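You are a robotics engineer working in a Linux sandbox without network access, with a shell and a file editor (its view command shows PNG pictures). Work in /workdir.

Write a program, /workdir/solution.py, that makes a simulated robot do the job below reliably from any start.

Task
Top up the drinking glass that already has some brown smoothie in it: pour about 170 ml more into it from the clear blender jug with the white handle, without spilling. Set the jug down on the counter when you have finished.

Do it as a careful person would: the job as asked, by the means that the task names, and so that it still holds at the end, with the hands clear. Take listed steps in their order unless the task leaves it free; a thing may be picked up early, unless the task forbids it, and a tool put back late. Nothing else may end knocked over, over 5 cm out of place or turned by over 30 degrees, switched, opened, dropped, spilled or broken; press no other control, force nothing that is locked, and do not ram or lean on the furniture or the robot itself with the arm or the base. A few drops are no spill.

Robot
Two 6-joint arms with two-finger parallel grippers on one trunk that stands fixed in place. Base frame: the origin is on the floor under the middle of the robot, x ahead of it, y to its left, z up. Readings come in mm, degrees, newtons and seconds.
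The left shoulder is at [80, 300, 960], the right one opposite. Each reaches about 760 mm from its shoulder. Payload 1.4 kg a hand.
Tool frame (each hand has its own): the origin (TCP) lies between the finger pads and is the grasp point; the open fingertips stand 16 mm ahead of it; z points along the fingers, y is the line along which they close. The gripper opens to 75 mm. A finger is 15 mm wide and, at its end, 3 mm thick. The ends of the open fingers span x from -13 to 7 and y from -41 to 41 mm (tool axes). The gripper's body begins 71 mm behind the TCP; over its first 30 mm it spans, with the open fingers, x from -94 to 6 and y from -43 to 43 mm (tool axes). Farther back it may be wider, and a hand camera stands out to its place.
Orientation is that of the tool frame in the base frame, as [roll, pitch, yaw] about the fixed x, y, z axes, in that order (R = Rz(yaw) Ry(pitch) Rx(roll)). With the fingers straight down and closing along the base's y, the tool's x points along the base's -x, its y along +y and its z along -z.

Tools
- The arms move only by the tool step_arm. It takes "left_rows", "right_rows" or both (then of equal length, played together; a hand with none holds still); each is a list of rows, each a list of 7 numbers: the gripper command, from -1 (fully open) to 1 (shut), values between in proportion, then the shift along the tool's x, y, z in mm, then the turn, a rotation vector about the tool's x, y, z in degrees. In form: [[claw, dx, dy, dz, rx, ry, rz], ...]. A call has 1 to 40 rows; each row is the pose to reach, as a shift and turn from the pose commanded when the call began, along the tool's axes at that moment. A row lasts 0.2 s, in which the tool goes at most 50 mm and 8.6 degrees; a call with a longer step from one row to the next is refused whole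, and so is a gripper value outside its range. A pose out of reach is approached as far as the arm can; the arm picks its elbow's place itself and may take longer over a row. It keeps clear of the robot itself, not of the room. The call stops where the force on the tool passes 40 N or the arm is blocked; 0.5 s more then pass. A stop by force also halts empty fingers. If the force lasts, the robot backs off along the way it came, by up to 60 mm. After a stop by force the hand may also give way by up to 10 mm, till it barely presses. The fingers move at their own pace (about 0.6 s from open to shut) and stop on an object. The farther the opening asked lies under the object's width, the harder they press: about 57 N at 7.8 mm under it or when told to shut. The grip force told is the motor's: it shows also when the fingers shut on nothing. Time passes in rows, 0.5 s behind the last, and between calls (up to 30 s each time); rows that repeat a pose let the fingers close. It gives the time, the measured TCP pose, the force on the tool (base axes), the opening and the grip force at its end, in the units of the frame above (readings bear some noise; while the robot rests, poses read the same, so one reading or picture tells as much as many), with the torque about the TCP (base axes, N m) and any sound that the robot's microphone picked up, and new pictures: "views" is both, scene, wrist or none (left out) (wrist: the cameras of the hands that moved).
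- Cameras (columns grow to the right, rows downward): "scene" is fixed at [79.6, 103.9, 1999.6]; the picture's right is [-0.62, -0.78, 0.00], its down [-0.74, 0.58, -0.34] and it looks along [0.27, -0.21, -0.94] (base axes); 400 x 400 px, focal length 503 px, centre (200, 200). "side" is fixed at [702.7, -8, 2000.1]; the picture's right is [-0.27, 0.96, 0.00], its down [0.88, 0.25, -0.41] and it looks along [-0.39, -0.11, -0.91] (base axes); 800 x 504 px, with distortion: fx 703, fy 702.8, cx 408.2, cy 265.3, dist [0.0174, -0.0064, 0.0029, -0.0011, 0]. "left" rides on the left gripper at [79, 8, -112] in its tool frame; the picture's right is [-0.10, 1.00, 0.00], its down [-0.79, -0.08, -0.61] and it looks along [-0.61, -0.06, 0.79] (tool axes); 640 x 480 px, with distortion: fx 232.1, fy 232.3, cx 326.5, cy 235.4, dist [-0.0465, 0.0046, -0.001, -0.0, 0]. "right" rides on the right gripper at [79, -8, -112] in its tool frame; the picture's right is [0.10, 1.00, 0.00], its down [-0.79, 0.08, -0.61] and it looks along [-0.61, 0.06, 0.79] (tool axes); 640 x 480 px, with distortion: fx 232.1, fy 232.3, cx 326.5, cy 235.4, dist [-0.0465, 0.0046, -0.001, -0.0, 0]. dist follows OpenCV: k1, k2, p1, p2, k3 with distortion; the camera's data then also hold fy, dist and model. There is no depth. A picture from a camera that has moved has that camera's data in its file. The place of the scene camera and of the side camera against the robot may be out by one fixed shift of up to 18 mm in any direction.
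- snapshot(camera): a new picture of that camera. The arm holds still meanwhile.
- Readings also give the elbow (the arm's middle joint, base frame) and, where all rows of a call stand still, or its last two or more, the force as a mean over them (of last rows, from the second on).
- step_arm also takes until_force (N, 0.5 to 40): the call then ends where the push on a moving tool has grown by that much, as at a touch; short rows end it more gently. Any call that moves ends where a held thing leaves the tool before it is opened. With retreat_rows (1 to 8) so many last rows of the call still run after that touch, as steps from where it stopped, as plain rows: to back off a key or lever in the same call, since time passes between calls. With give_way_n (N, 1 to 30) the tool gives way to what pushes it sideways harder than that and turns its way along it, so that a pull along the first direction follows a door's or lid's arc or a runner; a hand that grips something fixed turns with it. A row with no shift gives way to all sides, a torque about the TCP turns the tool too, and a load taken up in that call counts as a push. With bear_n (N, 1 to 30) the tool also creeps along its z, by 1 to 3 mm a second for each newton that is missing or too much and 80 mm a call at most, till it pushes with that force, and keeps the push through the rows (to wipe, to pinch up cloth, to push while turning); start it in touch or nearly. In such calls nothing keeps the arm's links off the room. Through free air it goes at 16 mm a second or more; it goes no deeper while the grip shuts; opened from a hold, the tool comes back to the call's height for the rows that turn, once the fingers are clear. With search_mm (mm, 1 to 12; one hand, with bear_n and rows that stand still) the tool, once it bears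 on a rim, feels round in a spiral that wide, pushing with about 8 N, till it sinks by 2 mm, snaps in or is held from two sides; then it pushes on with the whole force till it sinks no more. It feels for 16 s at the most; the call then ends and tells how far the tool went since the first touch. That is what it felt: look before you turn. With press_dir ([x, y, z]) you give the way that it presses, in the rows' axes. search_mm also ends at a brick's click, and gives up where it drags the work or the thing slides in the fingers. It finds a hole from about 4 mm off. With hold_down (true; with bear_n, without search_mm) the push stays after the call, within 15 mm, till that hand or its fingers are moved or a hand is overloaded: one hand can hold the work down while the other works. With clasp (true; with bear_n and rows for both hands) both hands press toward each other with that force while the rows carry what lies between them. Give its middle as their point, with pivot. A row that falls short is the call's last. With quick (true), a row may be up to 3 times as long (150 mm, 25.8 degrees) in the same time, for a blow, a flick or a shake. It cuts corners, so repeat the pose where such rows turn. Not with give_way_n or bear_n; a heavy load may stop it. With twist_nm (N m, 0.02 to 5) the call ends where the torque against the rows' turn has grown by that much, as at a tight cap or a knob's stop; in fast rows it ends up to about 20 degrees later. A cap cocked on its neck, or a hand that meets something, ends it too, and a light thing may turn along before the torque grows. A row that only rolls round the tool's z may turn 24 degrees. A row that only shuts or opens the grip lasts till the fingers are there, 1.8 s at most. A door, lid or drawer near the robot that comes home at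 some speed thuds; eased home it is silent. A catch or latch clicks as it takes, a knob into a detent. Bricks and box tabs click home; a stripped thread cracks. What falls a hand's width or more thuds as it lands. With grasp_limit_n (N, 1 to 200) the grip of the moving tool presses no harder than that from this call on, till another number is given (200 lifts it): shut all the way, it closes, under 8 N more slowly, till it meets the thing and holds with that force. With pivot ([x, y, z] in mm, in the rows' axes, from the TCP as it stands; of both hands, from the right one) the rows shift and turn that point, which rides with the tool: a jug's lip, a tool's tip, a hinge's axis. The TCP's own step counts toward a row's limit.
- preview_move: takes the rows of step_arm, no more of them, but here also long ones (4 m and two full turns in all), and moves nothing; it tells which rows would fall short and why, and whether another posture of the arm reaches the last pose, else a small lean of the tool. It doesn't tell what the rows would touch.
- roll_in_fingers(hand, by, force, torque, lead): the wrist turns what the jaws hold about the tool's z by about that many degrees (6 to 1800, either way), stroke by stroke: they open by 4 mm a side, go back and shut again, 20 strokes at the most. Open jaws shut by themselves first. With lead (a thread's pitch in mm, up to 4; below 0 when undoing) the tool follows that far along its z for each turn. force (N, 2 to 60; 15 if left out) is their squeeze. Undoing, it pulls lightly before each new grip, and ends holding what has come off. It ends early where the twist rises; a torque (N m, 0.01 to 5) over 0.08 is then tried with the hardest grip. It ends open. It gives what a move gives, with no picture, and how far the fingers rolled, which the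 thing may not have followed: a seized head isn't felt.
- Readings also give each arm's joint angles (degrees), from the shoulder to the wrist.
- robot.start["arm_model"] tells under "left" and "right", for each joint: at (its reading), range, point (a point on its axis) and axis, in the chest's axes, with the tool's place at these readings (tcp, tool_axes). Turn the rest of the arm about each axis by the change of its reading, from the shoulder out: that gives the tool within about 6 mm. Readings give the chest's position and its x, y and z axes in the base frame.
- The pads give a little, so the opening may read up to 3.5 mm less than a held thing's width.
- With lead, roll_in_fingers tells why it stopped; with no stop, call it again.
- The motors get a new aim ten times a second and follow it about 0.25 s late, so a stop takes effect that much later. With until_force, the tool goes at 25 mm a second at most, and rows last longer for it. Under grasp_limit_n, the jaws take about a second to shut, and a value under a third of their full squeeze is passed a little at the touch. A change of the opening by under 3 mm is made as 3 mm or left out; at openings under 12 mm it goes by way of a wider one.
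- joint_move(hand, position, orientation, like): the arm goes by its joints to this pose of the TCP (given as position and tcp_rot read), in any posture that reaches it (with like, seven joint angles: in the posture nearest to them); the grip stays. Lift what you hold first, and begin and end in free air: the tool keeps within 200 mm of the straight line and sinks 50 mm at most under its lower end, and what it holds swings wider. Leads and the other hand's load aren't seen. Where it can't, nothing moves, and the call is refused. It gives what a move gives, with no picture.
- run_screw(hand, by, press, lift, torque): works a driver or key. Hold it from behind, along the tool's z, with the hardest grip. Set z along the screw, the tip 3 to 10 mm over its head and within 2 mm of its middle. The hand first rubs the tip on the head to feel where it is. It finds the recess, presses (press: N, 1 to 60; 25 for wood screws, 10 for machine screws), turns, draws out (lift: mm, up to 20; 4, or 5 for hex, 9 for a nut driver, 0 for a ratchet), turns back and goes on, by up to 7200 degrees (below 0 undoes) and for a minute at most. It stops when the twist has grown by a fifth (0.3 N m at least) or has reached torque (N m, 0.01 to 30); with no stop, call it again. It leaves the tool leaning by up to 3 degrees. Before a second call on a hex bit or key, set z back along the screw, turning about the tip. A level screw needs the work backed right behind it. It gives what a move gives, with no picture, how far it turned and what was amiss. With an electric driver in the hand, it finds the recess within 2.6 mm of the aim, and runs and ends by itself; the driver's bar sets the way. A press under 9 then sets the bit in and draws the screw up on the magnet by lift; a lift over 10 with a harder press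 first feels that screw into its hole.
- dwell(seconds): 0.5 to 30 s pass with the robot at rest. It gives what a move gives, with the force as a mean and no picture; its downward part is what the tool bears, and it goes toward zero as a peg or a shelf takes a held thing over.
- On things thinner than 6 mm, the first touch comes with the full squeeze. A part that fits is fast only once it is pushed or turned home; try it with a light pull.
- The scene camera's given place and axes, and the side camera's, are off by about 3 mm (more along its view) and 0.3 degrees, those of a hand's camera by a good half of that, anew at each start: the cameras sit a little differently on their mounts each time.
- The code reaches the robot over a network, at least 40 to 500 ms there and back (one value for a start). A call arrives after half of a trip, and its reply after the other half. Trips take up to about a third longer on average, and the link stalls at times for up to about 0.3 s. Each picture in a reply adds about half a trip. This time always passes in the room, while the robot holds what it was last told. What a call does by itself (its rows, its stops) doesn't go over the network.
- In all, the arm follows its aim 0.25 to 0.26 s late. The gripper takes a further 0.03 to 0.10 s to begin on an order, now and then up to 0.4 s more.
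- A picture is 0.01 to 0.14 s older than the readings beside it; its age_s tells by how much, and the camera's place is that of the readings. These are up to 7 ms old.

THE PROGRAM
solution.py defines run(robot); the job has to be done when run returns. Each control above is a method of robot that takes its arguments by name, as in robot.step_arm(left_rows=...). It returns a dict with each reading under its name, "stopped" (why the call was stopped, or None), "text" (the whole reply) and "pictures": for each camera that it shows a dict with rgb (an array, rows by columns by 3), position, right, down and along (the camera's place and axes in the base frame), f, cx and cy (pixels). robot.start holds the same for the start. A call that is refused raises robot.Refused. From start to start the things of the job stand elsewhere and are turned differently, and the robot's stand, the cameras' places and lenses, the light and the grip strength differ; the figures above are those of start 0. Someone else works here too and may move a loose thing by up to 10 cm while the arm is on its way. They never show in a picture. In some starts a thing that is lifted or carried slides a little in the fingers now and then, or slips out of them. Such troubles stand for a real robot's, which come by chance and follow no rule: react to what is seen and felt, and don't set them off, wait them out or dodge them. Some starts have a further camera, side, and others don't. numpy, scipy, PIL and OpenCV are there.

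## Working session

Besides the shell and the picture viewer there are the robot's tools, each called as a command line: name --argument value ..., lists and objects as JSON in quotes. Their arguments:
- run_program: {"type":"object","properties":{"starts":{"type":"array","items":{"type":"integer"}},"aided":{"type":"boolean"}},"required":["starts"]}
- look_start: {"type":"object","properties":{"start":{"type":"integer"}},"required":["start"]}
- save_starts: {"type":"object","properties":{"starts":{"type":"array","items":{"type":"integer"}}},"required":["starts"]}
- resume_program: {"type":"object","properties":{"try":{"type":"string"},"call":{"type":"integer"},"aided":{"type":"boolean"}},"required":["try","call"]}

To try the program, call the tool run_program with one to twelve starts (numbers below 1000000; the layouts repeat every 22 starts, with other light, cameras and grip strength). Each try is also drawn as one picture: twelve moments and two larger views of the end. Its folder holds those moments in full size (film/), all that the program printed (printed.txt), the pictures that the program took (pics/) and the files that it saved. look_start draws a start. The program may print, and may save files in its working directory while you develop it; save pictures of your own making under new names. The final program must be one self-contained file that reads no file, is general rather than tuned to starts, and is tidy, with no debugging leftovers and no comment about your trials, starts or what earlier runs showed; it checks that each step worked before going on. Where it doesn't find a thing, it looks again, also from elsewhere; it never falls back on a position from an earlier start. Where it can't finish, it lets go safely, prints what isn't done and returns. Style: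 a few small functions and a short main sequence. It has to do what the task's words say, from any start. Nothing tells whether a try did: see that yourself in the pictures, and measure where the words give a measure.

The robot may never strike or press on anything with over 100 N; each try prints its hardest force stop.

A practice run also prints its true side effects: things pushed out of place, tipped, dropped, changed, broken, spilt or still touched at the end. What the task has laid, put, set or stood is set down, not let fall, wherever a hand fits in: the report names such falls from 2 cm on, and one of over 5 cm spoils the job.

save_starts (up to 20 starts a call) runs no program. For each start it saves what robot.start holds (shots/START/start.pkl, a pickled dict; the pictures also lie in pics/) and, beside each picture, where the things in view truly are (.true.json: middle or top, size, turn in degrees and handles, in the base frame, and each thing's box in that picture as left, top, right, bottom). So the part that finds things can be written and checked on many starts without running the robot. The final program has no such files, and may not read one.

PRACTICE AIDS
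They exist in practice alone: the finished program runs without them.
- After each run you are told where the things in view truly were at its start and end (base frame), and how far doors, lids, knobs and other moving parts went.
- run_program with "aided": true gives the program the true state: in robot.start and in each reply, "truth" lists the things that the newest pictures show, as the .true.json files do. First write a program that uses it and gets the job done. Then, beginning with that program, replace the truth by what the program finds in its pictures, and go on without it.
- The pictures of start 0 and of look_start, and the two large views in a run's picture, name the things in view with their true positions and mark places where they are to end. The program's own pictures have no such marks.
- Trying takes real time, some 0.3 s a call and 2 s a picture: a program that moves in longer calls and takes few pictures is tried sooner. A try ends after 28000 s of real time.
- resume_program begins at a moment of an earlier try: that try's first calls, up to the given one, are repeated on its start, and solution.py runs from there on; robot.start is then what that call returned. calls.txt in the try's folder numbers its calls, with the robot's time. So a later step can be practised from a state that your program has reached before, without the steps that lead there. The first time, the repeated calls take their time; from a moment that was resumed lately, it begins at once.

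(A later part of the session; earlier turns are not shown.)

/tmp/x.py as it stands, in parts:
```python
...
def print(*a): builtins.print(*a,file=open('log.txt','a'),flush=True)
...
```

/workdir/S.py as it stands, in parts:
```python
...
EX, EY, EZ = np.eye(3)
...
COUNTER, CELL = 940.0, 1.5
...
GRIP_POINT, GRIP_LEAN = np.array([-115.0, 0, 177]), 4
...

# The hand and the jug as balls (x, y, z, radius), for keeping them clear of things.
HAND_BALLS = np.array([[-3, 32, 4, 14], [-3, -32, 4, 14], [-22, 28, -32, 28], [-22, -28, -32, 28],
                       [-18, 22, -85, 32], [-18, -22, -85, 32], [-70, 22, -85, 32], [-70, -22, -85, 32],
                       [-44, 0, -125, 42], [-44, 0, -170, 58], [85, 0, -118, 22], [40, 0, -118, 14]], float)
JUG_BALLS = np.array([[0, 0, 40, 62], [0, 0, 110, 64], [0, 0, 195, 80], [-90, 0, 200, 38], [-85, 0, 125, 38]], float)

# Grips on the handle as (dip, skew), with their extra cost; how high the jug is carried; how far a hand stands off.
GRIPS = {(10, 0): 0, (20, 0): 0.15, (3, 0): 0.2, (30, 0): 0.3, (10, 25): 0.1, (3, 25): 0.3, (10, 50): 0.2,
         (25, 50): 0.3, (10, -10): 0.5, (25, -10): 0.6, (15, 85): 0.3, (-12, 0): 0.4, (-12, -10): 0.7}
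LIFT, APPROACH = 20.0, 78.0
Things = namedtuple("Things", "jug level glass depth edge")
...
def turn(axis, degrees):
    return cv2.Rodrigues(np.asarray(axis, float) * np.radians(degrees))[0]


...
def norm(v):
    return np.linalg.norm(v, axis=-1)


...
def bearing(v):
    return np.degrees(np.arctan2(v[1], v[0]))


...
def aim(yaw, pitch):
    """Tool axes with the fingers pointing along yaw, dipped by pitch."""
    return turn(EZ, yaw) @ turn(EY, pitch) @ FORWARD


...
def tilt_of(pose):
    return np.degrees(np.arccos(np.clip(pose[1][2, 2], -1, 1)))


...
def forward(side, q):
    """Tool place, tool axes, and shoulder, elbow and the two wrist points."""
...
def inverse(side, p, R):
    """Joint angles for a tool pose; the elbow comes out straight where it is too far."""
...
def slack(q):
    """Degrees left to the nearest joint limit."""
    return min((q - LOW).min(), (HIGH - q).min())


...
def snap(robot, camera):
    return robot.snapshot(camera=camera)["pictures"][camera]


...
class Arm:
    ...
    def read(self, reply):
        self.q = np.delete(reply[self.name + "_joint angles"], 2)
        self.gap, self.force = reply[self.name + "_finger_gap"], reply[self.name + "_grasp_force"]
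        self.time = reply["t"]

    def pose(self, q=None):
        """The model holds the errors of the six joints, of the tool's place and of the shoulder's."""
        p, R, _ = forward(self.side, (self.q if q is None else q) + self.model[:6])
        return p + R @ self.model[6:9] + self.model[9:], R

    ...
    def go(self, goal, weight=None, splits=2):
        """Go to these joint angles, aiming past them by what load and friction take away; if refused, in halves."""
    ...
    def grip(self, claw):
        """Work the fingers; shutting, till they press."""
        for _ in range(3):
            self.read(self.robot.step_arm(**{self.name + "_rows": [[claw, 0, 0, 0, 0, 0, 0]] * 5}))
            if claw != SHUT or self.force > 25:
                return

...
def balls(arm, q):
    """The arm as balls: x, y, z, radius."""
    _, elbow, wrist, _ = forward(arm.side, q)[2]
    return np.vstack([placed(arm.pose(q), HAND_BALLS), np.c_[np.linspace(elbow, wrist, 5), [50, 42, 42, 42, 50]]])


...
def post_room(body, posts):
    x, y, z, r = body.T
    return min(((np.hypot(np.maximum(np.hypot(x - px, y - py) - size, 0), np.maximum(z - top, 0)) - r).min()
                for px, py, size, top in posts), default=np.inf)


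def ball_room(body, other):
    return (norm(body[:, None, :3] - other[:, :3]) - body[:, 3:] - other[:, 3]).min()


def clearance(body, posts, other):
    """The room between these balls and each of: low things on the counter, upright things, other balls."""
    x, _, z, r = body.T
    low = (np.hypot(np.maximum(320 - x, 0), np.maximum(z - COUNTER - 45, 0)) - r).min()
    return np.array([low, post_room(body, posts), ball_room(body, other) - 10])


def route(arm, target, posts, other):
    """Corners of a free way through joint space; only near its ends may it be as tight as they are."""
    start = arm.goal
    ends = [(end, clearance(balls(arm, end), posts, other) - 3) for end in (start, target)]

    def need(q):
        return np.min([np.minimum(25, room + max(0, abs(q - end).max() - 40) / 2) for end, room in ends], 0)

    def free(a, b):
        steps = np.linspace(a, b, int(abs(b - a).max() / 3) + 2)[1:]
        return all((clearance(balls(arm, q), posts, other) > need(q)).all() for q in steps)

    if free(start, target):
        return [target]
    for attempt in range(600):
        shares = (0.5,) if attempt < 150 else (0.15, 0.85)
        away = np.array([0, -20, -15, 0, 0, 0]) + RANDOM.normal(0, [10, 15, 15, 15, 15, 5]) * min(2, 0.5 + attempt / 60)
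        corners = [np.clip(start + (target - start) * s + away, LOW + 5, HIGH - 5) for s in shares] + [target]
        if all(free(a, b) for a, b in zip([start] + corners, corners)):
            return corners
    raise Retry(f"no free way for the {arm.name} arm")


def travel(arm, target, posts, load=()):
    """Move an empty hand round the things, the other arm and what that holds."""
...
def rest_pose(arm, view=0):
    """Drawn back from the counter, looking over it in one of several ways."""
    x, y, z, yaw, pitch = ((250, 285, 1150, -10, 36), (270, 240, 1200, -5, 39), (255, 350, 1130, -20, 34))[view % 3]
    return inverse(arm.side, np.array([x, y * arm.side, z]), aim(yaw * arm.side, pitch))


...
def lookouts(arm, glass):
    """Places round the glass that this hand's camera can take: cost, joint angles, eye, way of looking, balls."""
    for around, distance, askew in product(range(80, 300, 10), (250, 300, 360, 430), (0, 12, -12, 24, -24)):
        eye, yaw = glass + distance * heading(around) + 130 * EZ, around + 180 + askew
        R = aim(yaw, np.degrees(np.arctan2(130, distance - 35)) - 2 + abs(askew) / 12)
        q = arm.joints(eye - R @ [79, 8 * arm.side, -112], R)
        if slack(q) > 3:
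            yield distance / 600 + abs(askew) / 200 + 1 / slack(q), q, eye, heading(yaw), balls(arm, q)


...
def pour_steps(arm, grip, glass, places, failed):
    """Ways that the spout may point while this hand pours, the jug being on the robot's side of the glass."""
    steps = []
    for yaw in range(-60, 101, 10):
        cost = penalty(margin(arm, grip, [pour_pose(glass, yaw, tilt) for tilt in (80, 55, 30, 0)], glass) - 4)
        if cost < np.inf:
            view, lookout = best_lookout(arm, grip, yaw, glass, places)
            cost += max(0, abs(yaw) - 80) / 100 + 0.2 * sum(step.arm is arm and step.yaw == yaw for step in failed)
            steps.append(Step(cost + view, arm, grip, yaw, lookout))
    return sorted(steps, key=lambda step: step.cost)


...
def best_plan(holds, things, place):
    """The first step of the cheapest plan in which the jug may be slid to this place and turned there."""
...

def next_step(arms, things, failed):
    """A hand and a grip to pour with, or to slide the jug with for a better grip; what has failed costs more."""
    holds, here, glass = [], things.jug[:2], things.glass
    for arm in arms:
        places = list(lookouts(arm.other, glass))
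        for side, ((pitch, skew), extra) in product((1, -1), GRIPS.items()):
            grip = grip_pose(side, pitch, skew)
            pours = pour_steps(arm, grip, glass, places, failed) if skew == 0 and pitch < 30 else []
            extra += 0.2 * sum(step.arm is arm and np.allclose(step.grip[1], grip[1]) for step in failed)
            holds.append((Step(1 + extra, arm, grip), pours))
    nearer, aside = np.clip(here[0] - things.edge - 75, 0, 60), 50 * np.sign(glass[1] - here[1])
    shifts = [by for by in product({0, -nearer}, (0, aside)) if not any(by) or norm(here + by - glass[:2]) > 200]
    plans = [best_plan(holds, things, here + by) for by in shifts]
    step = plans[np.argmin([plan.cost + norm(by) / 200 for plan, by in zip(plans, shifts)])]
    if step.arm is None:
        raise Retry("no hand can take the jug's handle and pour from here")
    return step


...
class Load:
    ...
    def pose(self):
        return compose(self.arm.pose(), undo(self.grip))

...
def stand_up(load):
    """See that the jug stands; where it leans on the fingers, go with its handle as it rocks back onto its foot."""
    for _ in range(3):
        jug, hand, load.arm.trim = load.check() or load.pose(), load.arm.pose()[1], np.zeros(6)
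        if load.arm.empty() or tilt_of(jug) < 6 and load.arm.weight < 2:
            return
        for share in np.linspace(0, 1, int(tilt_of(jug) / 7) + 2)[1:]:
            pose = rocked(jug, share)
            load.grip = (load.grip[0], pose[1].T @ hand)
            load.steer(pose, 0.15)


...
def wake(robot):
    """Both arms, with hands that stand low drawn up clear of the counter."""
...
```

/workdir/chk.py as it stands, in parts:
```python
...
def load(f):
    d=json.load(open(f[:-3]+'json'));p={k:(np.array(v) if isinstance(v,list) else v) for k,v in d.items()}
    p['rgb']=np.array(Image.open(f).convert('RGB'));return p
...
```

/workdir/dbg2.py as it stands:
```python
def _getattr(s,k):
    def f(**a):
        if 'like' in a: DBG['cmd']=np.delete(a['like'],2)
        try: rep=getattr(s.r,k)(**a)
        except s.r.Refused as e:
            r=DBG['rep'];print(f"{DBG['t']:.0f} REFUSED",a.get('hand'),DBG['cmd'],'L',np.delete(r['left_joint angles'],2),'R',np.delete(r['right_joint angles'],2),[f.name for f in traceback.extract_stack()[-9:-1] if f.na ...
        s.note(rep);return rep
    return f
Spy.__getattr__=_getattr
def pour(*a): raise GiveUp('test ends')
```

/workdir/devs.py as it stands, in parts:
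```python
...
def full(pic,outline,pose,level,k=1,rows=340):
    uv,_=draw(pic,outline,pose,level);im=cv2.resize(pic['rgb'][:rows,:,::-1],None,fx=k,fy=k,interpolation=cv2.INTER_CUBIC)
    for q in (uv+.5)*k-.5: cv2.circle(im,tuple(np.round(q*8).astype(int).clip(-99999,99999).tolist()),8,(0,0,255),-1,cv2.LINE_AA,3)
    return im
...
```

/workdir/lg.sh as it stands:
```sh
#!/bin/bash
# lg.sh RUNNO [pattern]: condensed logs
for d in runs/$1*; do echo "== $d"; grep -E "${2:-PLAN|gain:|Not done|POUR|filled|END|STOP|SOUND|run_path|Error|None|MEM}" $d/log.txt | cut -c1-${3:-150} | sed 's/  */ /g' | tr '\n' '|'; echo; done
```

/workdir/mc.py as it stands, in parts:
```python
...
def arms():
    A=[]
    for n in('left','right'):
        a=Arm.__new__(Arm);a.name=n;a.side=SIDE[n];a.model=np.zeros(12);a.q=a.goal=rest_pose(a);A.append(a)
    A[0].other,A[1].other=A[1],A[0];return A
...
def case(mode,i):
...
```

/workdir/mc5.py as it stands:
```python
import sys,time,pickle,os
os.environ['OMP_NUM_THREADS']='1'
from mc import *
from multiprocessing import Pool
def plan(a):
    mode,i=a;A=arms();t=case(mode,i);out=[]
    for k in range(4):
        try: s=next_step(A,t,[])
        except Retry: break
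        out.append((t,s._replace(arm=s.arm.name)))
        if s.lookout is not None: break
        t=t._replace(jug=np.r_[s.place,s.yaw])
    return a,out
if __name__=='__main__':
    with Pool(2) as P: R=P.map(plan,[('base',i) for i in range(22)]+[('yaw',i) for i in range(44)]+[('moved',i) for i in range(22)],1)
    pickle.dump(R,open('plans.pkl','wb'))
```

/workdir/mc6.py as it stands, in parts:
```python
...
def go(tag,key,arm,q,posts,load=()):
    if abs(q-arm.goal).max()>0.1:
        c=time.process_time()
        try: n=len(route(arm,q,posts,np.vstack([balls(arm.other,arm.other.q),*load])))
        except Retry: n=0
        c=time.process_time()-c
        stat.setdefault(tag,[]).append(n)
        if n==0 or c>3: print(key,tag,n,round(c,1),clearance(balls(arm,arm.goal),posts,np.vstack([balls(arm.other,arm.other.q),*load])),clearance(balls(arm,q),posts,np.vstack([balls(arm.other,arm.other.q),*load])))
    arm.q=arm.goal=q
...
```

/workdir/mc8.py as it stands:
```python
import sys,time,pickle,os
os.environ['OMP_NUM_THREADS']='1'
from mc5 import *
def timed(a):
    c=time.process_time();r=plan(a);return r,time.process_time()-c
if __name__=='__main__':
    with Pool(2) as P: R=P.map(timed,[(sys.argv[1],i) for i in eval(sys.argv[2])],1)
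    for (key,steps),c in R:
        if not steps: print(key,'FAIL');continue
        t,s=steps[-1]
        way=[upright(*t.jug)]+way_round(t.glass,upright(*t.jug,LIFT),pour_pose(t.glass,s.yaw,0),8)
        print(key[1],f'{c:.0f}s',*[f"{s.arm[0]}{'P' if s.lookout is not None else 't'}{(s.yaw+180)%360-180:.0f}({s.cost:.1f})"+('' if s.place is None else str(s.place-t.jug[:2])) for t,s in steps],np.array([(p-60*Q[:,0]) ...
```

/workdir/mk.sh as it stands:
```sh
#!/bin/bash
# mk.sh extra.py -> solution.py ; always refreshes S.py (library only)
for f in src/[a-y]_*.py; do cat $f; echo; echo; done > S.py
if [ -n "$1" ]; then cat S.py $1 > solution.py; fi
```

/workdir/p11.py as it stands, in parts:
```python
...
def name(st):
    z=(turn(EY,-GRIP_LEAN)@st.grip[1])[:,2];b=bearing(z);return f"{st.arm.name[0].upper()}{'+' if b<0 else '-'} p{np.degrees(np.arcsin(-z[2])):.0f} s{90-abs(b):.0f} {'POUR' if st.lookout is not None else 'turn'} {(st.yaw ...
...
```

```bash
cd /workdir && cat > y4.py <<'E'
from mc import *
A=arms()
def own(arm,q):
    sh,el,*_=forward(arm.side,q)[2];b=balls(arm,q)[:12]
    up=np.c_[np.linspace(sh,el,6),[45]*6]
    D=norm(b[:,None,:3]-up[:,:3])-b[:,3:]-up[:,3]
    return round(D.min()),np.array(np.unravel_index(D.argmin(),D.shape)).tolist(),round((b[:,2]-b[:,3]).min())
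for res,ql,qr,k in pickle.load(open(glob.glob('runs/067*/rec.pkl')[0],'rb'))[:4]: print(res,qr,own(A[1],qr),k,own(A[1],k))
for v in range(3): print('rest',own(A[0],rest_pose(A[0],v)))
R=[]
for f in glob.glob('runs/0[456]*/moves.pkl'):
    for m in pickle.load(open(f,'rb')):
        a=A[m[0]<0];R.append((own(a,m[5]),m[5].round().tolist(),f[5:-10],abs(m[5]-m[2]).max().round()))
R.sort();print(len(R));print(*R[:8],sep='\n');print(np.percentile([r[0][0] for r in R],[0.1,1,5,50]))
R.sort(key=lambda r:r[0][2]);print(*R[:5],sep='\n');print(np.percentile([r[0][2] for r in R],[0.1,1,5,50]))
E
python y4.py
```

```text
REFUSED [ 48. -33. 132.  80. 103.  12.] (-16, [10, 2], 940) [ 60. -32. 138.  83. 109.  18.] (-32, [10, 2], 917)
REFUSED [ 26. -35. 110.  48. 103.   3.] (110, [10, 1], 1100) [ 33. -34. 112.  44. 108.   6.] (118, [10, 1], 1094)
REFUSED [ 52. -30. 132.  78. 108.   0.] (-15, [10, 2], 936) [ 57. -30. 135.  79. 111.   1.] (-22, [10, 2], 929)
REFUSED [ 31. -38. 109.  52. 106.   3.] (103, [10, 2], 1106) [ 47. -35. 112.  44. 117.   8.] (117, [10, 1], 1093)
rest (83, [10, 2], 1129)
rest (100, [10, 4], 1186)
rest (103, [10, 2], 1104)
9523
((50, [10, 3], 997), [0.0, -3.0, 99.0, 84.0, 90.0, -0.0], '047_start22809', np.float64(0.0))
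((50, [10, 3], 997), [-0.0, -2.0, 99.0, 84.0, 90.0, -0.0], '043_start6617', np.float64(0.0))
((50, [10, 3], 997), [-0.0, -2.0, 99.0, 84.0, 90.0, -0.0], '045_start17', np.float64(0.0))
((50, [10, 3], 1002), [0.0, -2.0, 98.0, 85.0, 90.0, -0.0], '042_start225', np.float64(0.0))
((50, [10, 3], 1002), [-0.0, -2.0, 98.0, 85.0, 90.0, -0.0], '049_start30013', np.float64(0.0))
((50, [10, 3], 1002), [0.0, -2.0, 98.0, 85.0, 90.0, -0.0], '050_start33005', np.float64(0.0))
((50, [10, 3], 1003), [0.0, -2.0, 98.0, 85.0, 90.0, -0.0], '040_start5', np.float64(0.0))
((50, [10, 3], 1003), [-0.0, -2.0, 98.0, 85.0, 90.0, -0.0], '041_start225', np.float64(0.0))
[ 51.  63.  83. 209.]
((61, [10, 2], 899), [0.0, 4.0, 115.0, 61.0, 90.0, -0.0], '047_start22809', np.float64(0.0))
((62, [10, 2], 899), [-0.0, 4.0, 115.0, 61.0, 90.0, -0.0], '043_start6617', np.float64(0.0))
((62, [10, 2], 899), [-0.0, 4.0, 115.0, 61.0, 90.0, -0.0], '045_start17', np.float64(0.0))
((62, [10, 2], 899), [-0.0, 4.0, 115.0, 61.0, 90.0, -0.0], '050_start33005', np.float64(0.0))
((62, [10, 2], 899), [-0.0, 4.0, 115.0, 61.0, 90.0, -0.0], '059_start792479', np.float64(0.0))
[ 899.  968. 1000. 1071.]
```

```bash
cd /workdir && python - <<'E'
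def sub(p,a,b):
    s=open(p).read();assert s.count(a)==1,(p,a);open(p,'w').write(s.replace(a,b))
sub('src/d_plan.py','''def clearance(body, posts, other):
    """The room between these balls and each of: low things on the counter, upright things, other balls."""
    x, _, z, r = body.T
    low = (np.hypot(np.maximum(320 - x, 0), np.maximum(z - COUNTER - 45, 0)) - r).min()
    return np.array([low, post_room(body, posts), ball_room(body, other) - 10])
''','''def clearance(arm, q, posts, other):
    """The room between the arm and each of: low things on the counter, upright things, other balls, its upper arm."""
    body, upper = balls(arm, q), np.c_[np.linspace(*forward(arm.side, q)[2][:2], 6), np.full(6, 45)]
    x, _, z, r = body.T
    low = (np.hypot(np.maximum(320 - x, 0), np.maximum(z - COUNTER - 45, 0)) - r).min()
    own = ball_room(body[:len(HAND_BALLS)], upper)
    return np.array([low, post_room(body, posts + MAST), ball_room(body, other) - 10, own])
''')
sub('src/d_plan.py','clearance(balls(arm, end), posts, other)','clearance(arm, end, posts, other)')
sub('src/d_plan.py','clearance(balls(arm, q), posts, other)','clearance(arm, q, posts, other)')
sub('src/d_plan.py','''in zip(posts''' if 0 else '''    return min(((np.hypot(np.maximum(np.hypot(x - px, y - py) - size, 0), np.maximum(z - top, 0)) - r).min()
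                for px, py, size, top in posts), default=np.inf)''','''    return min((np.hypot(np.maximum(np.hypot(x - px, y - py) - size, 0), np.maximum(z - top, 0)) - r).min()
               for px, py, size, top in posts)''')
sub('src/a_base.py','''# The hand and the jug as balls (x, y, z, radius), for keeping them clear of things.
''','''# The hand and the jug as balls (x, y, z, radius), and the trunk's mast as a post (x, y, radius, top).
''')
sub('src/a_base.py','''[-85, 0, 125, 38]], float)
''','''[-85, 0, 125, 38]], float)
MAST = [(-40, 0, 40, 2000)]
''')
sub('src/a_base.py','''GRIPS = {(10, 0): 0, (20, 0): 0.15, (3, 0): 0.2, (30, 0): 0.3, (10, 25): 0.1, (3, 25): 0.3, (10, 50): 0.2,
         (25, 50): 0.3, (10, -10): 0.5, (25, -10): 0.6, (15, 85): 0.3, (-12, 0): 0.4, (-12, -10): 0.7}''','''GRIPS = {(3, 0): 0, (-4, 0): 0.1, (10, 0): 0.3, (20, 0): 0.3, (30, 0): 0.3, (10, 25): 0.1, (3, 25): 0.3, (10, 50): 0.2,
         (25, 50): 0.3, (10, -10): 0.5, (25, -10): 0.6, (15, 85): 0.3, (-12, 0): 0.4, (-12, -10): 0.7}''')
sub('src/f_hold.py','if skew == 0 and pitch < 30','if skew == 0 and pitch < 15')
sub('src/f_hold.py','''        if slack(q) > 3:
            yield distance''','''        if slack(q) > 3 and post_room(balls(arm, q), MAST) > 30:
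            yield distance''')
sub('src/f_hold.py','+ 0.2 * sum(step.arm is arm and step.yaw','+ 0.3 * sum(step.arm is arm and step.yaw')
sub('src/f_hold.py','''    nearer, aside = np.clip(here[0] - things.edge - 75, 0, 60), 50 * np.sign(glass[1] - here[1])
    shifts = [by for by in product({0, -nearer}, (0, aside)) if not any(by) or norm(here + by - glass[:2]) > 200]
    plans = [best_plan(holds, things, here + by) for by in shifts]
    step = plans[np.argmin([plan.cost + norm(by) / 200 for plan, by in zip(plans, shifts)])]
''','''    plans = [(best_plan(holds, things, things.jug[:2] + by), norm(by) / 200) for by in shifts(things)]
    step, _ = min(plans, key=lambda plan: plan[0].cost + plan[1])
''')
sub('src/f_hold.py','holds, here, glass = [], things.jug[:2], things.glass','holds, glass = [], things.glass')
sub('src/f_hold.py','''def next_step(''','''def shifts(things):
    """Ways to slide the jug that leave it well on the counter, with room for its handle to pass the glass."""
    apart = things.jug[:2] - things.glass[:2]
    ahead, side = np.clip(things.edge + 75 - things.jug[0], -60, 60), np.copysign(1, apart[1])
    if norm(apart) < 160:
        return list(product({0, ahead}, [210 * side - apart[1]]))
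    return [by for by in product({0, ahead}, (0, -50 * side)) if not any(by) or norm(apart + by) > 200]


def next_step(''')
sub('src/g_act.py','''    for _ in range(3):
        jug, hand, load.arm.trim''','''    for wrist_turn in (15, -1, 15):
        jug, hand, load.arm.trim''')
sub('src/g_act.py','''            load.grip = (load.grip[0], pose[1].T @ hand)
''','''            if tilt_of(pose) > wrist_turn:
                load.grip = (load.grip[0], pose[1].T @ hand)
''')
E
./fin.sh; awk 'length>120' solution.py; grep -n "post_room(.*\[\])\|post_room(" S.py | head -20; nproc; python mc8.py base "range(22)"
```

```text
2625a5bec8d9a977b6346ea2e1015628  solution.py
442:def post_room(body, posts):
458:    return np.array([low, post_room(body, posts + MAST), ball_room(body, other) - 10, own])
736:        least = min(least, slack(q), slack(strained), post_room(balls(arm, q), glass_post(glass)) - 5)
747:        least = min(least, slack(q) - 3, post_room(balls(arm, q), glass_post(glass)) - 3)
761:        if slack(q) > 3 and post_room(balls(arm, q), MAST) > 30:
801:    if swing > 135 or min(post_room(placed(pose, JUG_BALLS), glass_post(glass)) for pose in way) < 18:
874:        if slack(q) > 5 and post_room(balls(arm, q), posts) > 25:
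2
0 4s rP90(2.1) [133. 126. 120. 113. 107.]
1 16s lt-125(5.8)[0. 0.] lP-60(3.8) [135.  46.  10.  27.  80.]
2 13s rP90(2.2) [130. 140. 149. 156. 161.]
3 13s rP80(2.1) [159. 151. 144. 137. 131.]
4 9s lt15(4.2)[0. 0.] lP30(2.9) [108.  94.  93. 103. 123.]
5 21s rt-36(8.3)[0. 0.] rt12(7.1)[0. 0.] lP50(5.7) [ 96.  41.   3. -16. -18.]
6 23s rt-10(5.7)[-60.   0.] lt80(3.6)[0. 0.] rP90(2.1) [ 88. 103. 116. 127. 137.]
7 6s lP30(3.1) [184. 143. 122. 121. 136.]
8 18s rt67(4.2)[0. 0.] lP40(2.9) [107.  76.  58.  51.  55.]
9 9s lP-50(3.2) [202. 133. 112. 132. 177.]
10 27s lt62(3.4)[0. 0.] rP80(2.1) [108. 116. 124. 132. 141.]
11 8s lP20(2.6) [ 72.  48.  48.  71. 111.]
12 6s lP50(3.7) [203. 135.  82.  47.  32.]
13 13s rt55(3.7)[0. 0.] rP80(2.0) [172. 171. 172. 175. 179.]
14 22s lt-135(5.1)[-60.  50.] lP-50(3.9) [189.  62.   5.  17.  72.]
15 4s rP80(2.0) [176. 153. 132. 113.  97.]
16 8s lP30(3.0) [ 98.  80.  76.  87. 110.]
17 7s rP80(2.0) [127. 117. 109. 101.  96.]
18 10s lP30(2.9) [103.  66.  52.  59.  84.]
19 7s lP50(3.2) [187. 139. 100.  73.  59.]
20 9s lP40(2.8) [121.  71.  46.  45.  65.]
21 16s rt52(3.9)[0. 0.] lP30(2.6) [130. 101.  90.  95. 115.]
```

```bash
cd /workdir && cat > mc9.py <<'E'
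import sys,time,pickle,os
os.environ['OMP_NUM_THREADS']='1'
from mc import *
from multiprocessing import Pool
def pitch(s):
    z=(turn(EY,-GRIP_LEAN)@s.grip[1])[:,2];b=bearing(z);return f"{s.arm.name[0]}{'+' if b<0 else '-'}p{np.degrees(np.arcsin(-z[2])):.0f}"+(f"s{90-abs(b):.0f}" if abs(90-abs(b))>1 else '')
def plan(a):
    mode,i=a;A=arms();out=[]
    t=case(mode,i) if mode!='x' else Things(np.r_[382.,72,0],95,np.r_[469.,129,940],41,330.)
    t0=t
    for k in range(6):
        try: s=next_step(A,t,[])
        except Retry: out.append('FAIL');break
        out.append(f"{pitch(s)}{'P' if s.lookout is not None else 't'}{(s.yaw+180)%360-180:.0f}({s.cost:.1f})"+('' if s.place is None or not norm(s.place-t.jug[:2]) else str(s.place-t.jug[:2])))
        if s.lookout is not None: break
        t=t._replace(jug=np.r_[s.place,s.yaw]+(mode=='noise')*np.random.default_rng(i*7+k).normal(0,[10,10,5]))
    else: out.append('LOOP')
    return f"{mode}{i} "+(f'{t0.jug} {t0.glass[:2]} ' if 'FAIL' in out or 'LOOP' in out else '')+' '.join(out)
if __name__=='__main__':
    with Pool(2) as P:
        for r in P.imap(plan,[(sys.argv[1],i) for i in eval(sys.argv[2])],1): print(r,flush=True)
E
python mc9.py x "[0]"; python mc9.py noise "range(44)" | sort -t e -k2 -n | awk '{n=substr($1,6)%22; $1=""; a[n]=a[n] " |" $0} END{for(i=0;i<22;i++) print i a[i]}'
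```

```text
x0 l+p10s25t18(4.8)[  23. -153.] l+p3t84(3.5) r+p3P90(2.2)
0 | r+p3P90(2.1) | r+p3P90(2.1)
1 | l-p25s-10t-126(5.7) l-p3P-60(3.7) | l-p25s-10t-123(5.7) l-p-4P-60(3.8)
2 | r+p-4P90(2.2) | r+p-4P90(2.2)
3 | r+p3P80(2.1) | r+p3P80(2.1)
4 | l+p10s25t14(4.1) l+p-4P30(2.8) | l+p10s25t15(4.1) l+p-4P30(2.8)
5 | r-p3t-19(6.0) r+p15s85t65(4.5) r+p-12P100(2.9) | r-p3t-36(8.0) r-p10s50t17(6.8) l+p3P50(5.3)
6 | r-p10t-9(5.7)[-60. 0.] l+p3t79(3.5) r+p3P90(2.2) | r-p10t-10(5.7)[-60. 0.] l+p3t81(3.5) r+p3P90(2.1)
7 | l+p-4P30(3.1) | l+p-4P30(3.1)
8 | r+p10s25t59(4.2) l+p3P50(2.9) | r+p10s25t59(4.2) l+p3P40(2.9)
9 | l-p-4P-50(3.1) | l-p-4P-50(3.1)
10 | l+p-4t64(3.4) r+p3P80(2.0) | l+p-4t65(3.4) r+p3P80(2.1)
11 | l+p3P20(2.6) | l+p3P20(2.6)
12 | l+p3P50(3.6) | l+p3P50(3.7)
13 | r+p15s85t53(3.6) r+p3P80(2.1) | r+p15s85t52(3.6) r+p3P80(2.0)
14 | l-p-4P-40(5.5) | l-p3t-134(5.2)[-60. 50.] l-p-4P-50(4.0)
15 | r+p3P80(2.1) | r+p3P80(2.0)
16 | l+p3P30(3.0) | l+p-4P30(3.2)
17 | r+p3P80(2.0) | r+p3P80(2.0)
18 | l+p-4P30(2.9) | l+p-4P30(2.8)
19 | l+p3P50(3.2) | l+p3P50(3.2)
20 | l+p3P40(2.9) | l+p3P40(2.8)
21 | l+p-12P30(3.3) | r+p10s25t52(3.9) l+p3P30(2.6)
```

```bash
cd /workdir && sed -i 's/clearance(balls(arm,arm.goal),/clearance(arm,arm.goal,/; s/clearance(balls(arm,q),/clearance(arm,q,/' mc6.py && (timeout 570 python mc5.py; python - <<'E'
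import pickle
from S import *
R=pickle.load(open('plans.pkl','rb'))
for key,steps in R:
    if not steps or steps[-1][1].lookout is None: print(key,len(steps))
print(np.bincount([len(s) for k,s in R]))
E
)
```

```text
('yaw', 29) 0
('yaw', 34) 0
('moved', 4) 0
('moved', 9) 0
[ 4 47 29  8]
```

```bash
cd /workdir && python - <<'E'
from mc import *
for k in (('yaw',29),('yaw',34),('moved',4),('moved',9)): print(k,case(*k))
E
timeout 560 python mc6.py
```

```text
('yaw', 29) Things(jug=array([ 599., -140., -162.]), level=95, glass=array([684., 159., 940.]), depth=41, edge=380.0)
('yaw', 34) Things(jug=array([ 663.,  -93., -179.]), level=95, glass=array([556., 168., 940.]), depth=41, edge=380.0)
('moved', 4) Things(jug=array([ 546., -196.,  -27.]), level=95, glass=array([755.,  63., 940.]), depth=41, edge=380.0)
('moved', 9) Things(jug=array([ 472.,  -85., -173.]), level=95, glass=array([596., 120., 940.]), depth=41, edge=330.0)
inspect [  0 188   7]
approach [  0  59 136]
lookout [  0 123   5]
back [  0 123   5]
rest [  0 137  71   1]
idle [ 0 14]
[(('base', 6), 0, True), (('base', 6), 1, True), (('base', 10), 0, True), (('base', 10), 1, True), (('base', 18), 1, False), (('base', 21), 1, False), (('yaw', 0), 0, True), (('yaw', 4), 0, False), (('yaw', 6), 0, True), (('yaw', 22), 0, True), (('yaw', 24), 0, True), (('yaw', 40), 0, False), (('yaw', 43), 0, False), (('moved', 11), 0, False)]
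```

```bash
cd /workdir && sed -i '/^def pour/d' dbg2.py && cat dbg.py dbg2.py > /tmp/x.py && ./mk.sh /tmp/x.py && python -c "import solution"
```

```text
(no output)
```

run_program --starts '[146834,16203,17304,8819,12,683748,886253,214105,384112,826379,318240,7]' --aided true

```text
start 146834: the program ran to its end; ended at 343 s after 331 calls; force stops 0; side effects: none; picture: runs/068_start146834/film.png
truly, at the start (base frame, mm): blender jug middle [499.0, -85.0, 1063.0], turned -112.0 degrees; patterned glass middle [467.0, 123.0, 997.0], turned -110.0 degrees; top left drawer middle [574.0, 495.0, 813.0], slid to 0.0 (shut 0.0, open 475.0); pulse button middle [603.0, 590.0, 986.0], slid to -0.0 (shut 0.0, open 4.0); spinach leaf middle [643.0, -363.0, 960.0], turned -101.0 degrees; spinach leaf middle [656.0, -486.0, 958.0], turned -124.0 degrees; dish cloth middle [465.0, -828.0, 941.0], its own corners [[350.0, -784.0, 941.0], [351.0, -785.0, 943.0], [569.0, -769.0, 943.0], [569.0, -767.0, 941.0]], 52% lying open
truly, at the end (base frame, mm): blender jug middle [422.0, -106.0, 1063.0], turned 88.0 degrees; patterned glass middle [467.0, 123.0, 997.0], turned -110.0 degrees
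truly, parts that move: top left drawer slides from 0 (shut) to 475 (open) mm: 0 at the start, 0 to 0 on the way, 0 at the end; pulse button slides from 0 (shut) to 4 (open) mm: -0 at the start, -0 to -0 on the way, -0 at the end

start 16203: the program ran to its end; ended at 177 s after 322 calls; force stops 0; side effects: none; picture: runs/068_start16203/film.png
truly, at the start (base frame, mm): blender jug middle [435.0, -259.0, 1063.0], turned -4.0 degrees; patterned glass middle [638.0, 80.0, 997.0], turned -23.0 degrees; pulse button middle [603.0, 490.0, 986.0], slid to -0.0 (shut 0.0, open 4.0); top left drawer middle [574.0, 395.0, 813.0], slid to 0.0 (shut 0.0, open 475.0); blender speed dial middle [597.0, 550.0, 993.0], turned to 0.0 degrees (shut 0.0, open 135.0); spinach leaf middle [643.0, -463.0, 960.0], turned -101.0 degrees; blender base middle [697.0, 525.0, 1005.0], turned -90.0 degrees
truly, at the end (base frame, mm): blender jug middle [441.0, -259.0, 1063.0], turned -4.0 degrees; patterned glass middle [638.0, 80.0, 997.0], turned -23.0 degrees; pulse button middle [603.0, 490.0, 986.0], slid to -0.0 (shut 0.0, open 4.0)
truly, parts that move: pulse button slides from 0 (shut) to 4 (open) mm: -0 at the start, -0 to -0 on the way, -0 at the end; top left drawer slides from 0 (shut) to 475 (open) mm: 0 at the start, 0 to 0 on the way, 0 at the end; blender speed dial turns from 0 (shut) to 135 (open) degrees: 0 at the start, 0 to 0 on the way, 0 at the end

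start 17304: the program ran to its end; ended at 187 s after 285 calls; force stops 0; side effects: none; picture: runs/068_start17304/film.png
truly, at the start (base frame, mm): blender jug middle [615.0, -85.0, 1063.0], turned 15.0 degrees; patterned glass middle [547.0, 169.0, 997.0], turned 123.0 degrees; top left drawer middle [624.0, 445.0, 813.0], slid to 0.0 (shut 0.0, open 475.0); pulse button middle [653.0, 540.0, 986.0], slid to -0.0 (shut 0.0, open 4.0)
truly, at the end (base frame, mm): blender jug middle [609.0, -86.0, 1063.0], turned 16.0 degrees; patterned glass middle [547.0, 169.0, 997.0], turned 123.0 degrees
truly, parts that move: top left drawer slides from 0 (shut) to 475 (open) mm: 0 at the start, 0 to 0 on the way, 0 at the end; pulse button slides from 0 (shut) to 4 (open) mm: -0 at the start, -0 to -0 on the way, -0 at the end

start 8819: the program ran to its end; ended at 220 s after 303 calls; force stops 0; side effects: none; picture: runs/068_start8819/film.png
truly, at the start (base frame, mm): blender jug middle [550.0, -117.0, 1063.0], turned 7.0 degrees; patterned glass middle [524.0, 96.0, 997.0], turned -57.0 degrees; pulse button middle [603.0, 490.0, 986.0], slid to -0.0 (shut 0.0, open 4.0); top left drawer middle [574.0, 395.0, 813.0], slid to 0.0 (shut 0.0, open 475.0); blender speed dial middle [597.0, 550.0, 993.0], turned to 0.0 degrees (shut 0.0, open 135.0); spinach leaf middle [643.0, -463.0, 960.0], turned -101.0 degrees; spinach leaf middle [656.0, -586.0, 958.0], turned -124.0 degrees; blender base middle [697.0, 525.0, 1005.0], turned -90.0 degrees
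truly, at the end (base frame, mm): blender jug middle [557.0, -138.0, 1063.0], turned 68.0 degrees; patterned glass middle [524.0, 96.0, 997.0], turned -57.0 degrees; pulse button middle [603.0, 490.0, 986.0], slid to -0.0 (shut 0.0, open 4.0)
truly, parts that move: pulse button slides from 0 (shut) to 4 (open) mm: -0 at the start, -0 to -0 on the way, -0 at the end; top left drawer slides from 0 (shut) to 475 (open) mm: 0 at the start, 0 to 0 on the way, 0 at the end; blender speed dial turns from 0 (shut) to 135 (open) degrees: 0 at the start, 0 to 0 on the way, 0 at the end

start 12: the program ran to its end; ended at 159 s after 295 calls; force stops 0; side effects: none; picture: runs/068_start12/film.png
truly, at the start (base frame, mm): blender jug middle [615.0, -85.0, 1063.0], turned 15.0 degrees; patterned glass middle [547.0, 169.0, 997.0], turned 123.0 degrees; top left drawer middle [624.0, 445.0, 813.0], slid to 0.0 (shut 0.0, open 475.0); pulse button middle [653.0, 540.0, 986.0], slid to -0.0 (shut 0.0, open 4.0)
truly, at the end (base frame, mm): blender jug middle [606.0, -89.0, 1063.0], turned 14.0 degrees; patterned glass middle [547.0, 169.0, 997.0], turned 123.0 degrees
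truly, parts that move: top left drawer slides from 0 (shut) to 475 (open) mm: 0 at the start, 0 to 0 on the way, 0 at the end; pulse button slides from 0 (shut) to 4 (open) mm: -0 at the start, -0 to -0 on the way, -0 at the end

start 683748: the program ran to its end; ended at 214 s after 319 calls; force stops 0; side effects: none; picture: runs/068_start683748/film.png
truly, at the start (base frame, mm): blender jug middle [489.0, -174.0, 1063.0], turned 2.0 degrees; patterned glass middle [557.0, 82.0, 997.0], turned -6.0 degrees; top left drawer middle [624.0, 445.0, 813.0], slid to 0.0 (shut 0.0, open 475.0); pulse button middle [653.0, 540.0, 986.0], slid to -0.0 (shut 0.0, open 4.0)
truly, at the end (base frame, mm): blender jug middle [488.0, -213.0, 1063.0], turned 58.0 degrees; patterned glass middle [557.0, 82.0, 997.0], turned -6.0 degrees
truly, parts that move: top left drawer slides from 0 (shut) to 475 (open) mm: 0 at the start, 0 to 0 on the way, 0 at the end; pulse button slides from 0 (shut) to 4 (open) mm: -0 at the start, -0 to -0 on the way, -0 at the end

start 886253: the program ran to its end; ended at 318 s after 343 calls; force stops 0; side effects: none; picture: runs/068_start886253/film.png
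truly, at the start (base frame, mm): blender jug middle [640.0, -109.0, 1063.0], turned -102.0 degrees; patterned glass middle [597.0, 157.0, 997.0], turned -31.0 degrees; right counter cupboard door middle [527.0, -279.0, 530.0], turned to 0.0 degrees (shut 0.0, open 108.0)
truly, at the end (base frame, mm): blender jug middle [601.0, -109.0, 1063.0], turned 19.0 degrees; patterned glass middle [597.0, 157.0, 997.0], turned -31.0 degrees
truly, parts that move: right counter cupboard door turns from 0 (shut) to 108 (open) degrees: 0 at the start, 0 to 0 on the way, 0 at the end

start 214105: the program ran to its end; ended at 322 s after 329 calls; force stops 0; side effects: none; picture: runs/068_start214105/film.png
truly, at the start (base frame, mm): blender jug middle [455.0, -89.0, 1063.0], turned -155.0 degrees; patterned glass middle [515.0, 88.0, 997.0], turned -16.0 degrees; pulse button middle [603.0, 490.0, 986.0], slid to -0.0 (shut 0.0, open 4.0); top left drawer middle [574.0, 395.0, 813.0], slid to 0.0 (shut 0.0, open 475.0); blender speed dial middle [597.0, 550.0, 993.0], turned to 0.0 degrees (shut 0.0, open 135.0); spinach leaf middle [643.0, -463.0, 960.0], turned -101.0 degrees; spinach leaf middle [656.0, -586.0, 958.0], turned -124.0 degrees; blender base middle [697.0, 525.0, 1005.0], turned -90.0 degrees
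truly, at the end (base frame, mm): blender jug middle [453.0, -70.0, 1063.0], turned -134.0 degrees; patterned glass middle [515.0, 88.0, 997.0], turned -15.0 degrees; pulse button middle [603.0, 490.0, 986.0], slid to -0.0 (shut 0.0, open 4.0)
truly, parts that move: pulse button slides from 0 (shut) to 4 (open) mm: -0 at the start, -0 to -0 on the way, -0 at the end; top left drawer slides from 0 (shut) to 475 (open) mm: 0 at the start, 0 to 0 on the way, 0 at the end; blender speed dial turns from 0 (shut) to 135 (open) degrees: 0 at the start, 0 to 0 on the way, 0 at the end; drive coupling turns from 0 (shut) to 360 (open) degrees: 0 at the start, 0 to 0 on the way, 0 at the end

start 384112: the program ran to its end; ended at 246 s after 323 calls; force stops 0; side effects: none; picture: runs/068_start384112/film.png
truly, at the start (base frame, mm): blender jug middle [594.0, -164.0, 1063.0], turned -105.0 degrees; patterned glass middle [587.0, 124.0, 997.0], turned -7.0 degrees; top left drawer middle [624.0, 445.0, 813.0], slid to 0.0 (shut 0.0, open 475.0); pulse button middle [653.0, 540.0, 986.0], slid to -0.0 (shut 0.0, open 4.0)
truly, at the end (base frame, mm): blender jug middle [593.0, -156.0, 1063.0], turned -104.0 degrees; patterned glass middle [587.0, 124.0, 997.0], turned -7.0 degrees
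truly, parts that move: top left drawer slides from 0 (shut) to 475 (open) mm: 0 at the start, 0 to 0 on the way, 0 at the end; pulse button slides from 0 (shut) to 4 (open) mm: -0 at the start, -0 to -0 on the way, -0 at the end; blender speed dial turns from 0 (shut) to 135 (open) degrees: 0 at the start, 0 to 0 on the way, 0 at the end

start 826379: the program ran to its end; ended at 174 s after 252 calls; force stops 0; side effects: none; picture: runs/068_start826379/film.png
truly, at the start (base frame, mm): blender jug middle [559.0, -155.0, 1063.0], turned 85.0 degrees; patterned glass middle [513.0, 59.0, 997.0], turned 89.0 degrees; top left drawer middle [624.0, 445.0, 813.0], slid to 0.0 (shut 0.0, open 475.0); pulse button middle [653.0, 540.0, 986.0], slid to -0.0 (shut 0.0, open 4.0)
truly, at the end (base frame, mm): blender jug middle [564.0, -147.0, 1063.0], turned 80.0 degrees; patterned glass middle [513.0, 59.0, 997.0], turned 89.0 degrees
truly, parts that move: top left drawer slides from 0 (shut) to 475 (open) mm: 0 at the start, 0 to 0 on the way, 0 at the end; pulse button slides from 0 (shut) to 4 (open) mm: -0 at the start, -0 to -0 on the way, -0 at the end

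start 318240: the program ran to its end; ended at 412 s after 358 calls; force stops 0; side effects: none; picture: runs/068_start318240/film.png
truly, at the start (base frame, mm): blender jug middle [489.0, -174.0, 1063.0], turned 2.0 degrees; patterned glass middle [557.0, 82.0, 997.0], turned -6.0 degrees; top left drawer middle [624.0, 445.0, 813.0], slid to 0.0 (shut 0.0, open 475.0); pulse button middle [653.0, 540.0, 986.0], slid to -0.0 (shut 0.0, open 4.0)
truly, at the end (base frame, mm): blender jug middle [488.0, -197.0, 1063.0], turned 60.0 degrees; patterned glass middle [557.0, 82.0, 997.0], turned -6.0 degrees
truly, parts that move: top left drawer slides from 0 (shut) to 475 (open) mm: 0 at the start, 0 to 0 on the way, 0 at the end; pulse button slides from 0 (shut) to 4 (open) mm: -0 at the start, -0 to -0 on the way, -0 at the end

start 7: the program ran to its end; ended at 187 s after 296 calls; force stops 0; side effects: none; picture: runs/068_start7/film.png
truly, at the start (base frame, mm): blender jug middle [583.0, -163.0, 1063.0], turned 55.0 degrees; patterned glass middle [698.0, 181.0, 997.0], turned 56.0 degrees; top left drawer middle [624.0, 445.0, 813.0], slid to 0.0 (shut 0.0, open 475.0); pulse button middle [653.0, 540.0, 986.0], slid to -0.0 (shut 0.0, open 4.0)
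truly, at the end (base frame, mm): blender jug middle [588.0, -158.0, 1063.0], turned 54.0 degrees; patterned glass middle [698.0, 181.0, 997.0], turned 56.0 degrees
truly, parts that move: top left drawer slides from 0 (shut) to 475 (open) mm: 0 at the start, 0 to 0 on the way, 0 at the end; pulse button slides from 0 (shut) to 4 (open) mm: -0 at the start, -0 to -0 on the way, -0 at the end
```

```bash
cd /workdir && ./lg.sh 068 "PLAN|Looking|Not done|END|STOP|SOUND|Error|None|REFUSED" 120; cat > sw.py <<'E'
import glob,re,collections,numpy as np,sys
st=collections.defaultdict(list)
for f in sorted(glob.glob(f'runs/{sys.argv[1]}*/log.txt')):
    L=open(f).read().splitlines()
    for i,l in enumerate(L):
        m=re.match(r'PLAN (\S+) p(-?\d+) s(-?\d+) POUR (-?\d+)',l)
        if m:
            rots=[]
            for k in L[i+1:]:
                if k.startswith('PLAN') or 'POUR brim' in k: break
                if ' check ' in k or ' lip ' in k:
                    v=re.findall(r'\[([^\]]*)\]',k)
                    try: rots.append(np.array(v[2 if ' check ' in k else -1].split(),float))
                    except Exception as e: pass
            if rots:
                s=1 if '+' in m[1] else -1
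                a=[r@[0.5*s,0,-0.86*s] for r in rots]
                st[(int(m[2]),m[1])].append(f"{int(f[14:-8])%22}:{a[0]:.0f}/{max(a,key=abs):.0f}/{max(np.linalg.norm(rots,axis=1)):.0f}")
for k,v in sorted(st.items()): print(k,*v)
E
python sw.py 068
```

```text
== runs/068_start12
PLAN L+ p3 s0 POUR 50 (3.84) |END 157.8 glass +170 jug -170|
== runs/068_start146834
PLAN R- p10 s0 turn -10 (5.75) [-60. 0.]|PLAN L+ p3 s0 turn 85 (3.51) [0. 0.]|127 REFUSED left [ 85.8 -11.8 51.7 33.7 90.8 12.4] L [ 80.8 7.6 60.3 12.4 124.6 11.2] R [-44.9 -32.6 102.7 77.|128 REFUSED left [ 85.8 -11.8 51.7 33.7 90.8 12.4] L [ 83.4 -3.1 56.1 22.3 108.1 11.4] R [-44.8 -32.6 102.7 77.|128 REFUSED left [84.7 -7.7 53.7 28.2 99.3 12. ] L [ 83.4 -3.1 56.1 22.3 108.1 11.4] R [-44.8 -32.6 102.7 77.8 41.|PLAN R+ p3 s0 POUR 90 (2.13) |306 REFUSED left [ 83.6 -2.5 55.6 22. 107.8 11.2] L [ 76.9 -23.5 90.2 33. 125.3 20.8] R [ 33.9 -11.1 120.4 -15.|308 REFUSED left [ 83.6 -2.5 55.6 22. 107.8 11.2] L [ 80.1 -13.3 73.6 27.4 116.7 16.1] R [ 33.9 -11.1 120.4 -15.|309 REFUSED left [ 83.6 -2.5 55.6 22. 107.8 11.2] L [ 81.9 -7.9 64.6 24.7 112.7 13.8] R [ 33.9 -11.1 120.4 -15.|Looking again: the left arm did not get there: it found no way there; nothing moved|END 340.4 glass +176 jug -171|
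== runs/068_start16203
PLAN L+ p3 s0 POUR 20 (2.63) |END 175.8 glass +169 jug -168|
== runs/068_start17304
PLAN L+ p3 s0 POUR 50 (3.79) |END 186.1 glass +173 jug -175|
== runs/068_start214105
PLAN L- p25 s-10 turn -127 (5.75) [0. 0.]|PLAN L- p3 s0 POUR -60 (4.32) |END 319.4 glass +168 jug -168|
== runs/068_start318240
PLAN L+ p-4 s0 turn 61 (3.46) [0. 0.]|PLAN R+ p3 s0 POUR 80 (2.14) |Looking again: the jug has slid in the fingers|PLAN R+ p-4 s0 POUR 70 (2.28) |END 409.2 glass +166 jug -164|
== runs/068_start384112
PLAN L- p-4 s0 POUR -40 (5.10) |END 244.1 glass +169 jug -155|
== runs/068_start683748
PLAN L+ p-4 s0 turn 62 (3.46) [0. 0.]|PLAN R+ p3 s0 POUR 80 (2.28) |END 213.1 glass +164 jug -164|
== runs/068_start7
PLAN L+ p-4 s0 POUR 30 (2.99) |END 186.1 glass +173 jug -158|
== runs/068_start826379
PLAN R+ p3 s0 POUR 80 (2.05) |END 172.5 glass +168 jug -167|
== runs/068_start8819
PLAN L+ p3 s0 turn 62 (3.38) [0. 0.]|PLAN R+ p3 s0 POUR 80 (2.09) |END 219.1 glass +178 jug -174|
== runs/068_start886253
PLAN R- p3 s0 turn -36 (8.52) [0. 0.]|PLAN R- p10 s50 turn 19 (7.20) [ 0. 50.]|PLAN L+ p3 s0 POUR 50 (5.80) |END 316.4 glass +161 jug -155|
(-4, 'L+') 7:3/8/10
(-4, 'L-') 14:1/-4/12
(-4, 'R+') 10:1/3/3
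(3, 'L+') 12:6/7/11 11:2/5/9 12:6/8/9 5:6/7/9
(3, 'L-') 1:2/13/20
(3, 'R+') 6:-1/-2/7 10:1/21/22 10:2/4/6 15:-1/2/4 19:2/3/5
```

```bash
cd /workdir && cat > y5.py <<'E'
np.set_printoptions(precision=0,suppress=True,linewidth=200)
def run(robot):
    arms=L,R=wake(robot);f=open('log.txt','w')
    for a in arms: travel(a,rest_pose(a),[])
    for q in ([45,10,50,20,50,0],[55,20,30,15,30,0]):
        for k in np.linspace(L.goal,q,4)[1:]: L.go(k)
        print(L.pose()[0],L.pose()[1][:,2],file=f);snap(robot,'left')
    for z in (1150,1250,1350,1420,1490,1560,1630):
        for y in (60,0):
            q=inverse(1,np.array([200,y,z]),aim(-75,-(z-1350)/8))
            if slack(q)<1: print(z,y,'far',file=f);continue
            with suppress(Retry):
                for k in np.linspace(L.goal,q,3)[1:]: L.go(k)
            try:
                for d in np.arange(6,60,6): L.go(q+[d,0,0,0,0,0],splits=1)
            except Retry: pass
            b=balls(L,L.q);print(z,y,L.q,L.pose()[0],b[np.argmin(np.hypot(b[:,0]+40,b[:,1])-b[:,3])],round(post_room(b,MAST)),file=f,flush=True)
            with suppress(Retry): L.go(q)
E
./mk.sh y5.py
```

```text
(no output)
```

run_program --starts '[146834]' --aided true

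```text
start 146834: the program ran to its end; ended at 116 s after 116 calls; force stops 0; side effects: none; picture: runs/069_start146834/film.png
truly, at the start (base frame, mm): blender jug middle [499.0, -85.0, 1063.0], turned -112.0 degrees; patterned glass middle [467.0, 123.0, 997.0], turned -110.0 degrees; top left drawer middle [574.0, 495.0, 813.0], slid to 0.0 (shut 0.0, open 475.0); pulse button middle [603.0, 590.0, 986.0], slid to -0.0 (shut 0.0, open 4.0); spinach leaf middle [643.0, -363.0, 960.0], turned -101.0 degrees; spinach leaf middle [656.0, -486.0, 958.0], turned -124.0 degrees; dish cloth middle [465.0, -828.0, 941.0], its own corners [[350.0, -784.0, 941.0], [351.0, -785.0, 943.0], [569.0, -769.0, 943.0], [569.0, -767.0, 941.0]], 52% lying open
truly, at the end (base frame, mm): blender jug middle [499.0, -85.0, 1063.0], turned -112.0 degrees; patterned glass middle [467.0, 123.0, 997.0], turned -110.0 degrees
truly, parts that move: top left drawer slides from 0 (shut) to 475 (open) mm: 0 at the start, 0 to 0 on the way, 0 at the end; pulse button slides from 0 (shut) to 4 (open) mm: -0 at the start, -0 to -0 on the way, -0 at the end
```

```bash
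cd /workdir && sed 's/  */ /g' runs/069*/log.txt; python -c "
import glob
from PIL import Image
f=sorted(glob.glob('runs/069*/pics/*left.png'))[1:];M=Image.new('RGB',(1280,480))
for i,x in enumerate(f[:2]): M.paste(Image.open(x).rotate(180),(640*i,0))
M.save('v/m.png')"
```

```text
[ 320. -99. 1378.] [ 0. -1. 0.]
[ 198. -134. 1434.] [-0. -1. 0.]
1150 60 [ 86. -36. 111. 42. 65. -13.] [ 32. 28. 1143.] [ 0. 35. 1144. 14.] -1
1150 0 [ 85. -26. 108. 34. 75. -7.] [ 63. -29. 1140.] [ 39. -7. 1175. 28.] 11
1250 60 [ 90. -33. 96. 42. 58. -8.] [ -10. 31. 1237.] [ -40. 43. 1240. 14.] -11
1250 0 [ 84. -26. 93. 35. 72. -4.] [ 63. -32. 1241.] [ 40. -2. 1271. 28.] 12
1350 60 [ 87. -28. 79. 39. 54. -0.] [ -11. 32. 1340.] [ -41. 45. 1344. 14.] -9
1350 0 [ 85. -20. 76. 34. 70. 0.] [ 46. -35. 1339.] [ 26. 1. 1363. 28.] -2
1420 60 [ 86. -22. 66. 35. 54. 6.] [ -11. 29. 1412.] [ -40. 42. 1416. 14.] -12
1420 0 [ 73. -14. 62. 33. 70. 3.] [ 115. -34. 1408.] [ 88. 1. 1428. 28.] 60
1490 60 [ 56. -12. 47. 34. 55. 13.] [ 136. 21. 1481.] [ 104. 19. 1487. 14.] 91
1490 0 [66. -4. 39. 36. 70. 6.] [ 151. -31. 1478.] [ 121. 3. 1492. 28.] 93
1560 60 far
1560 0 far
1630 60 far
1630 0 far
```

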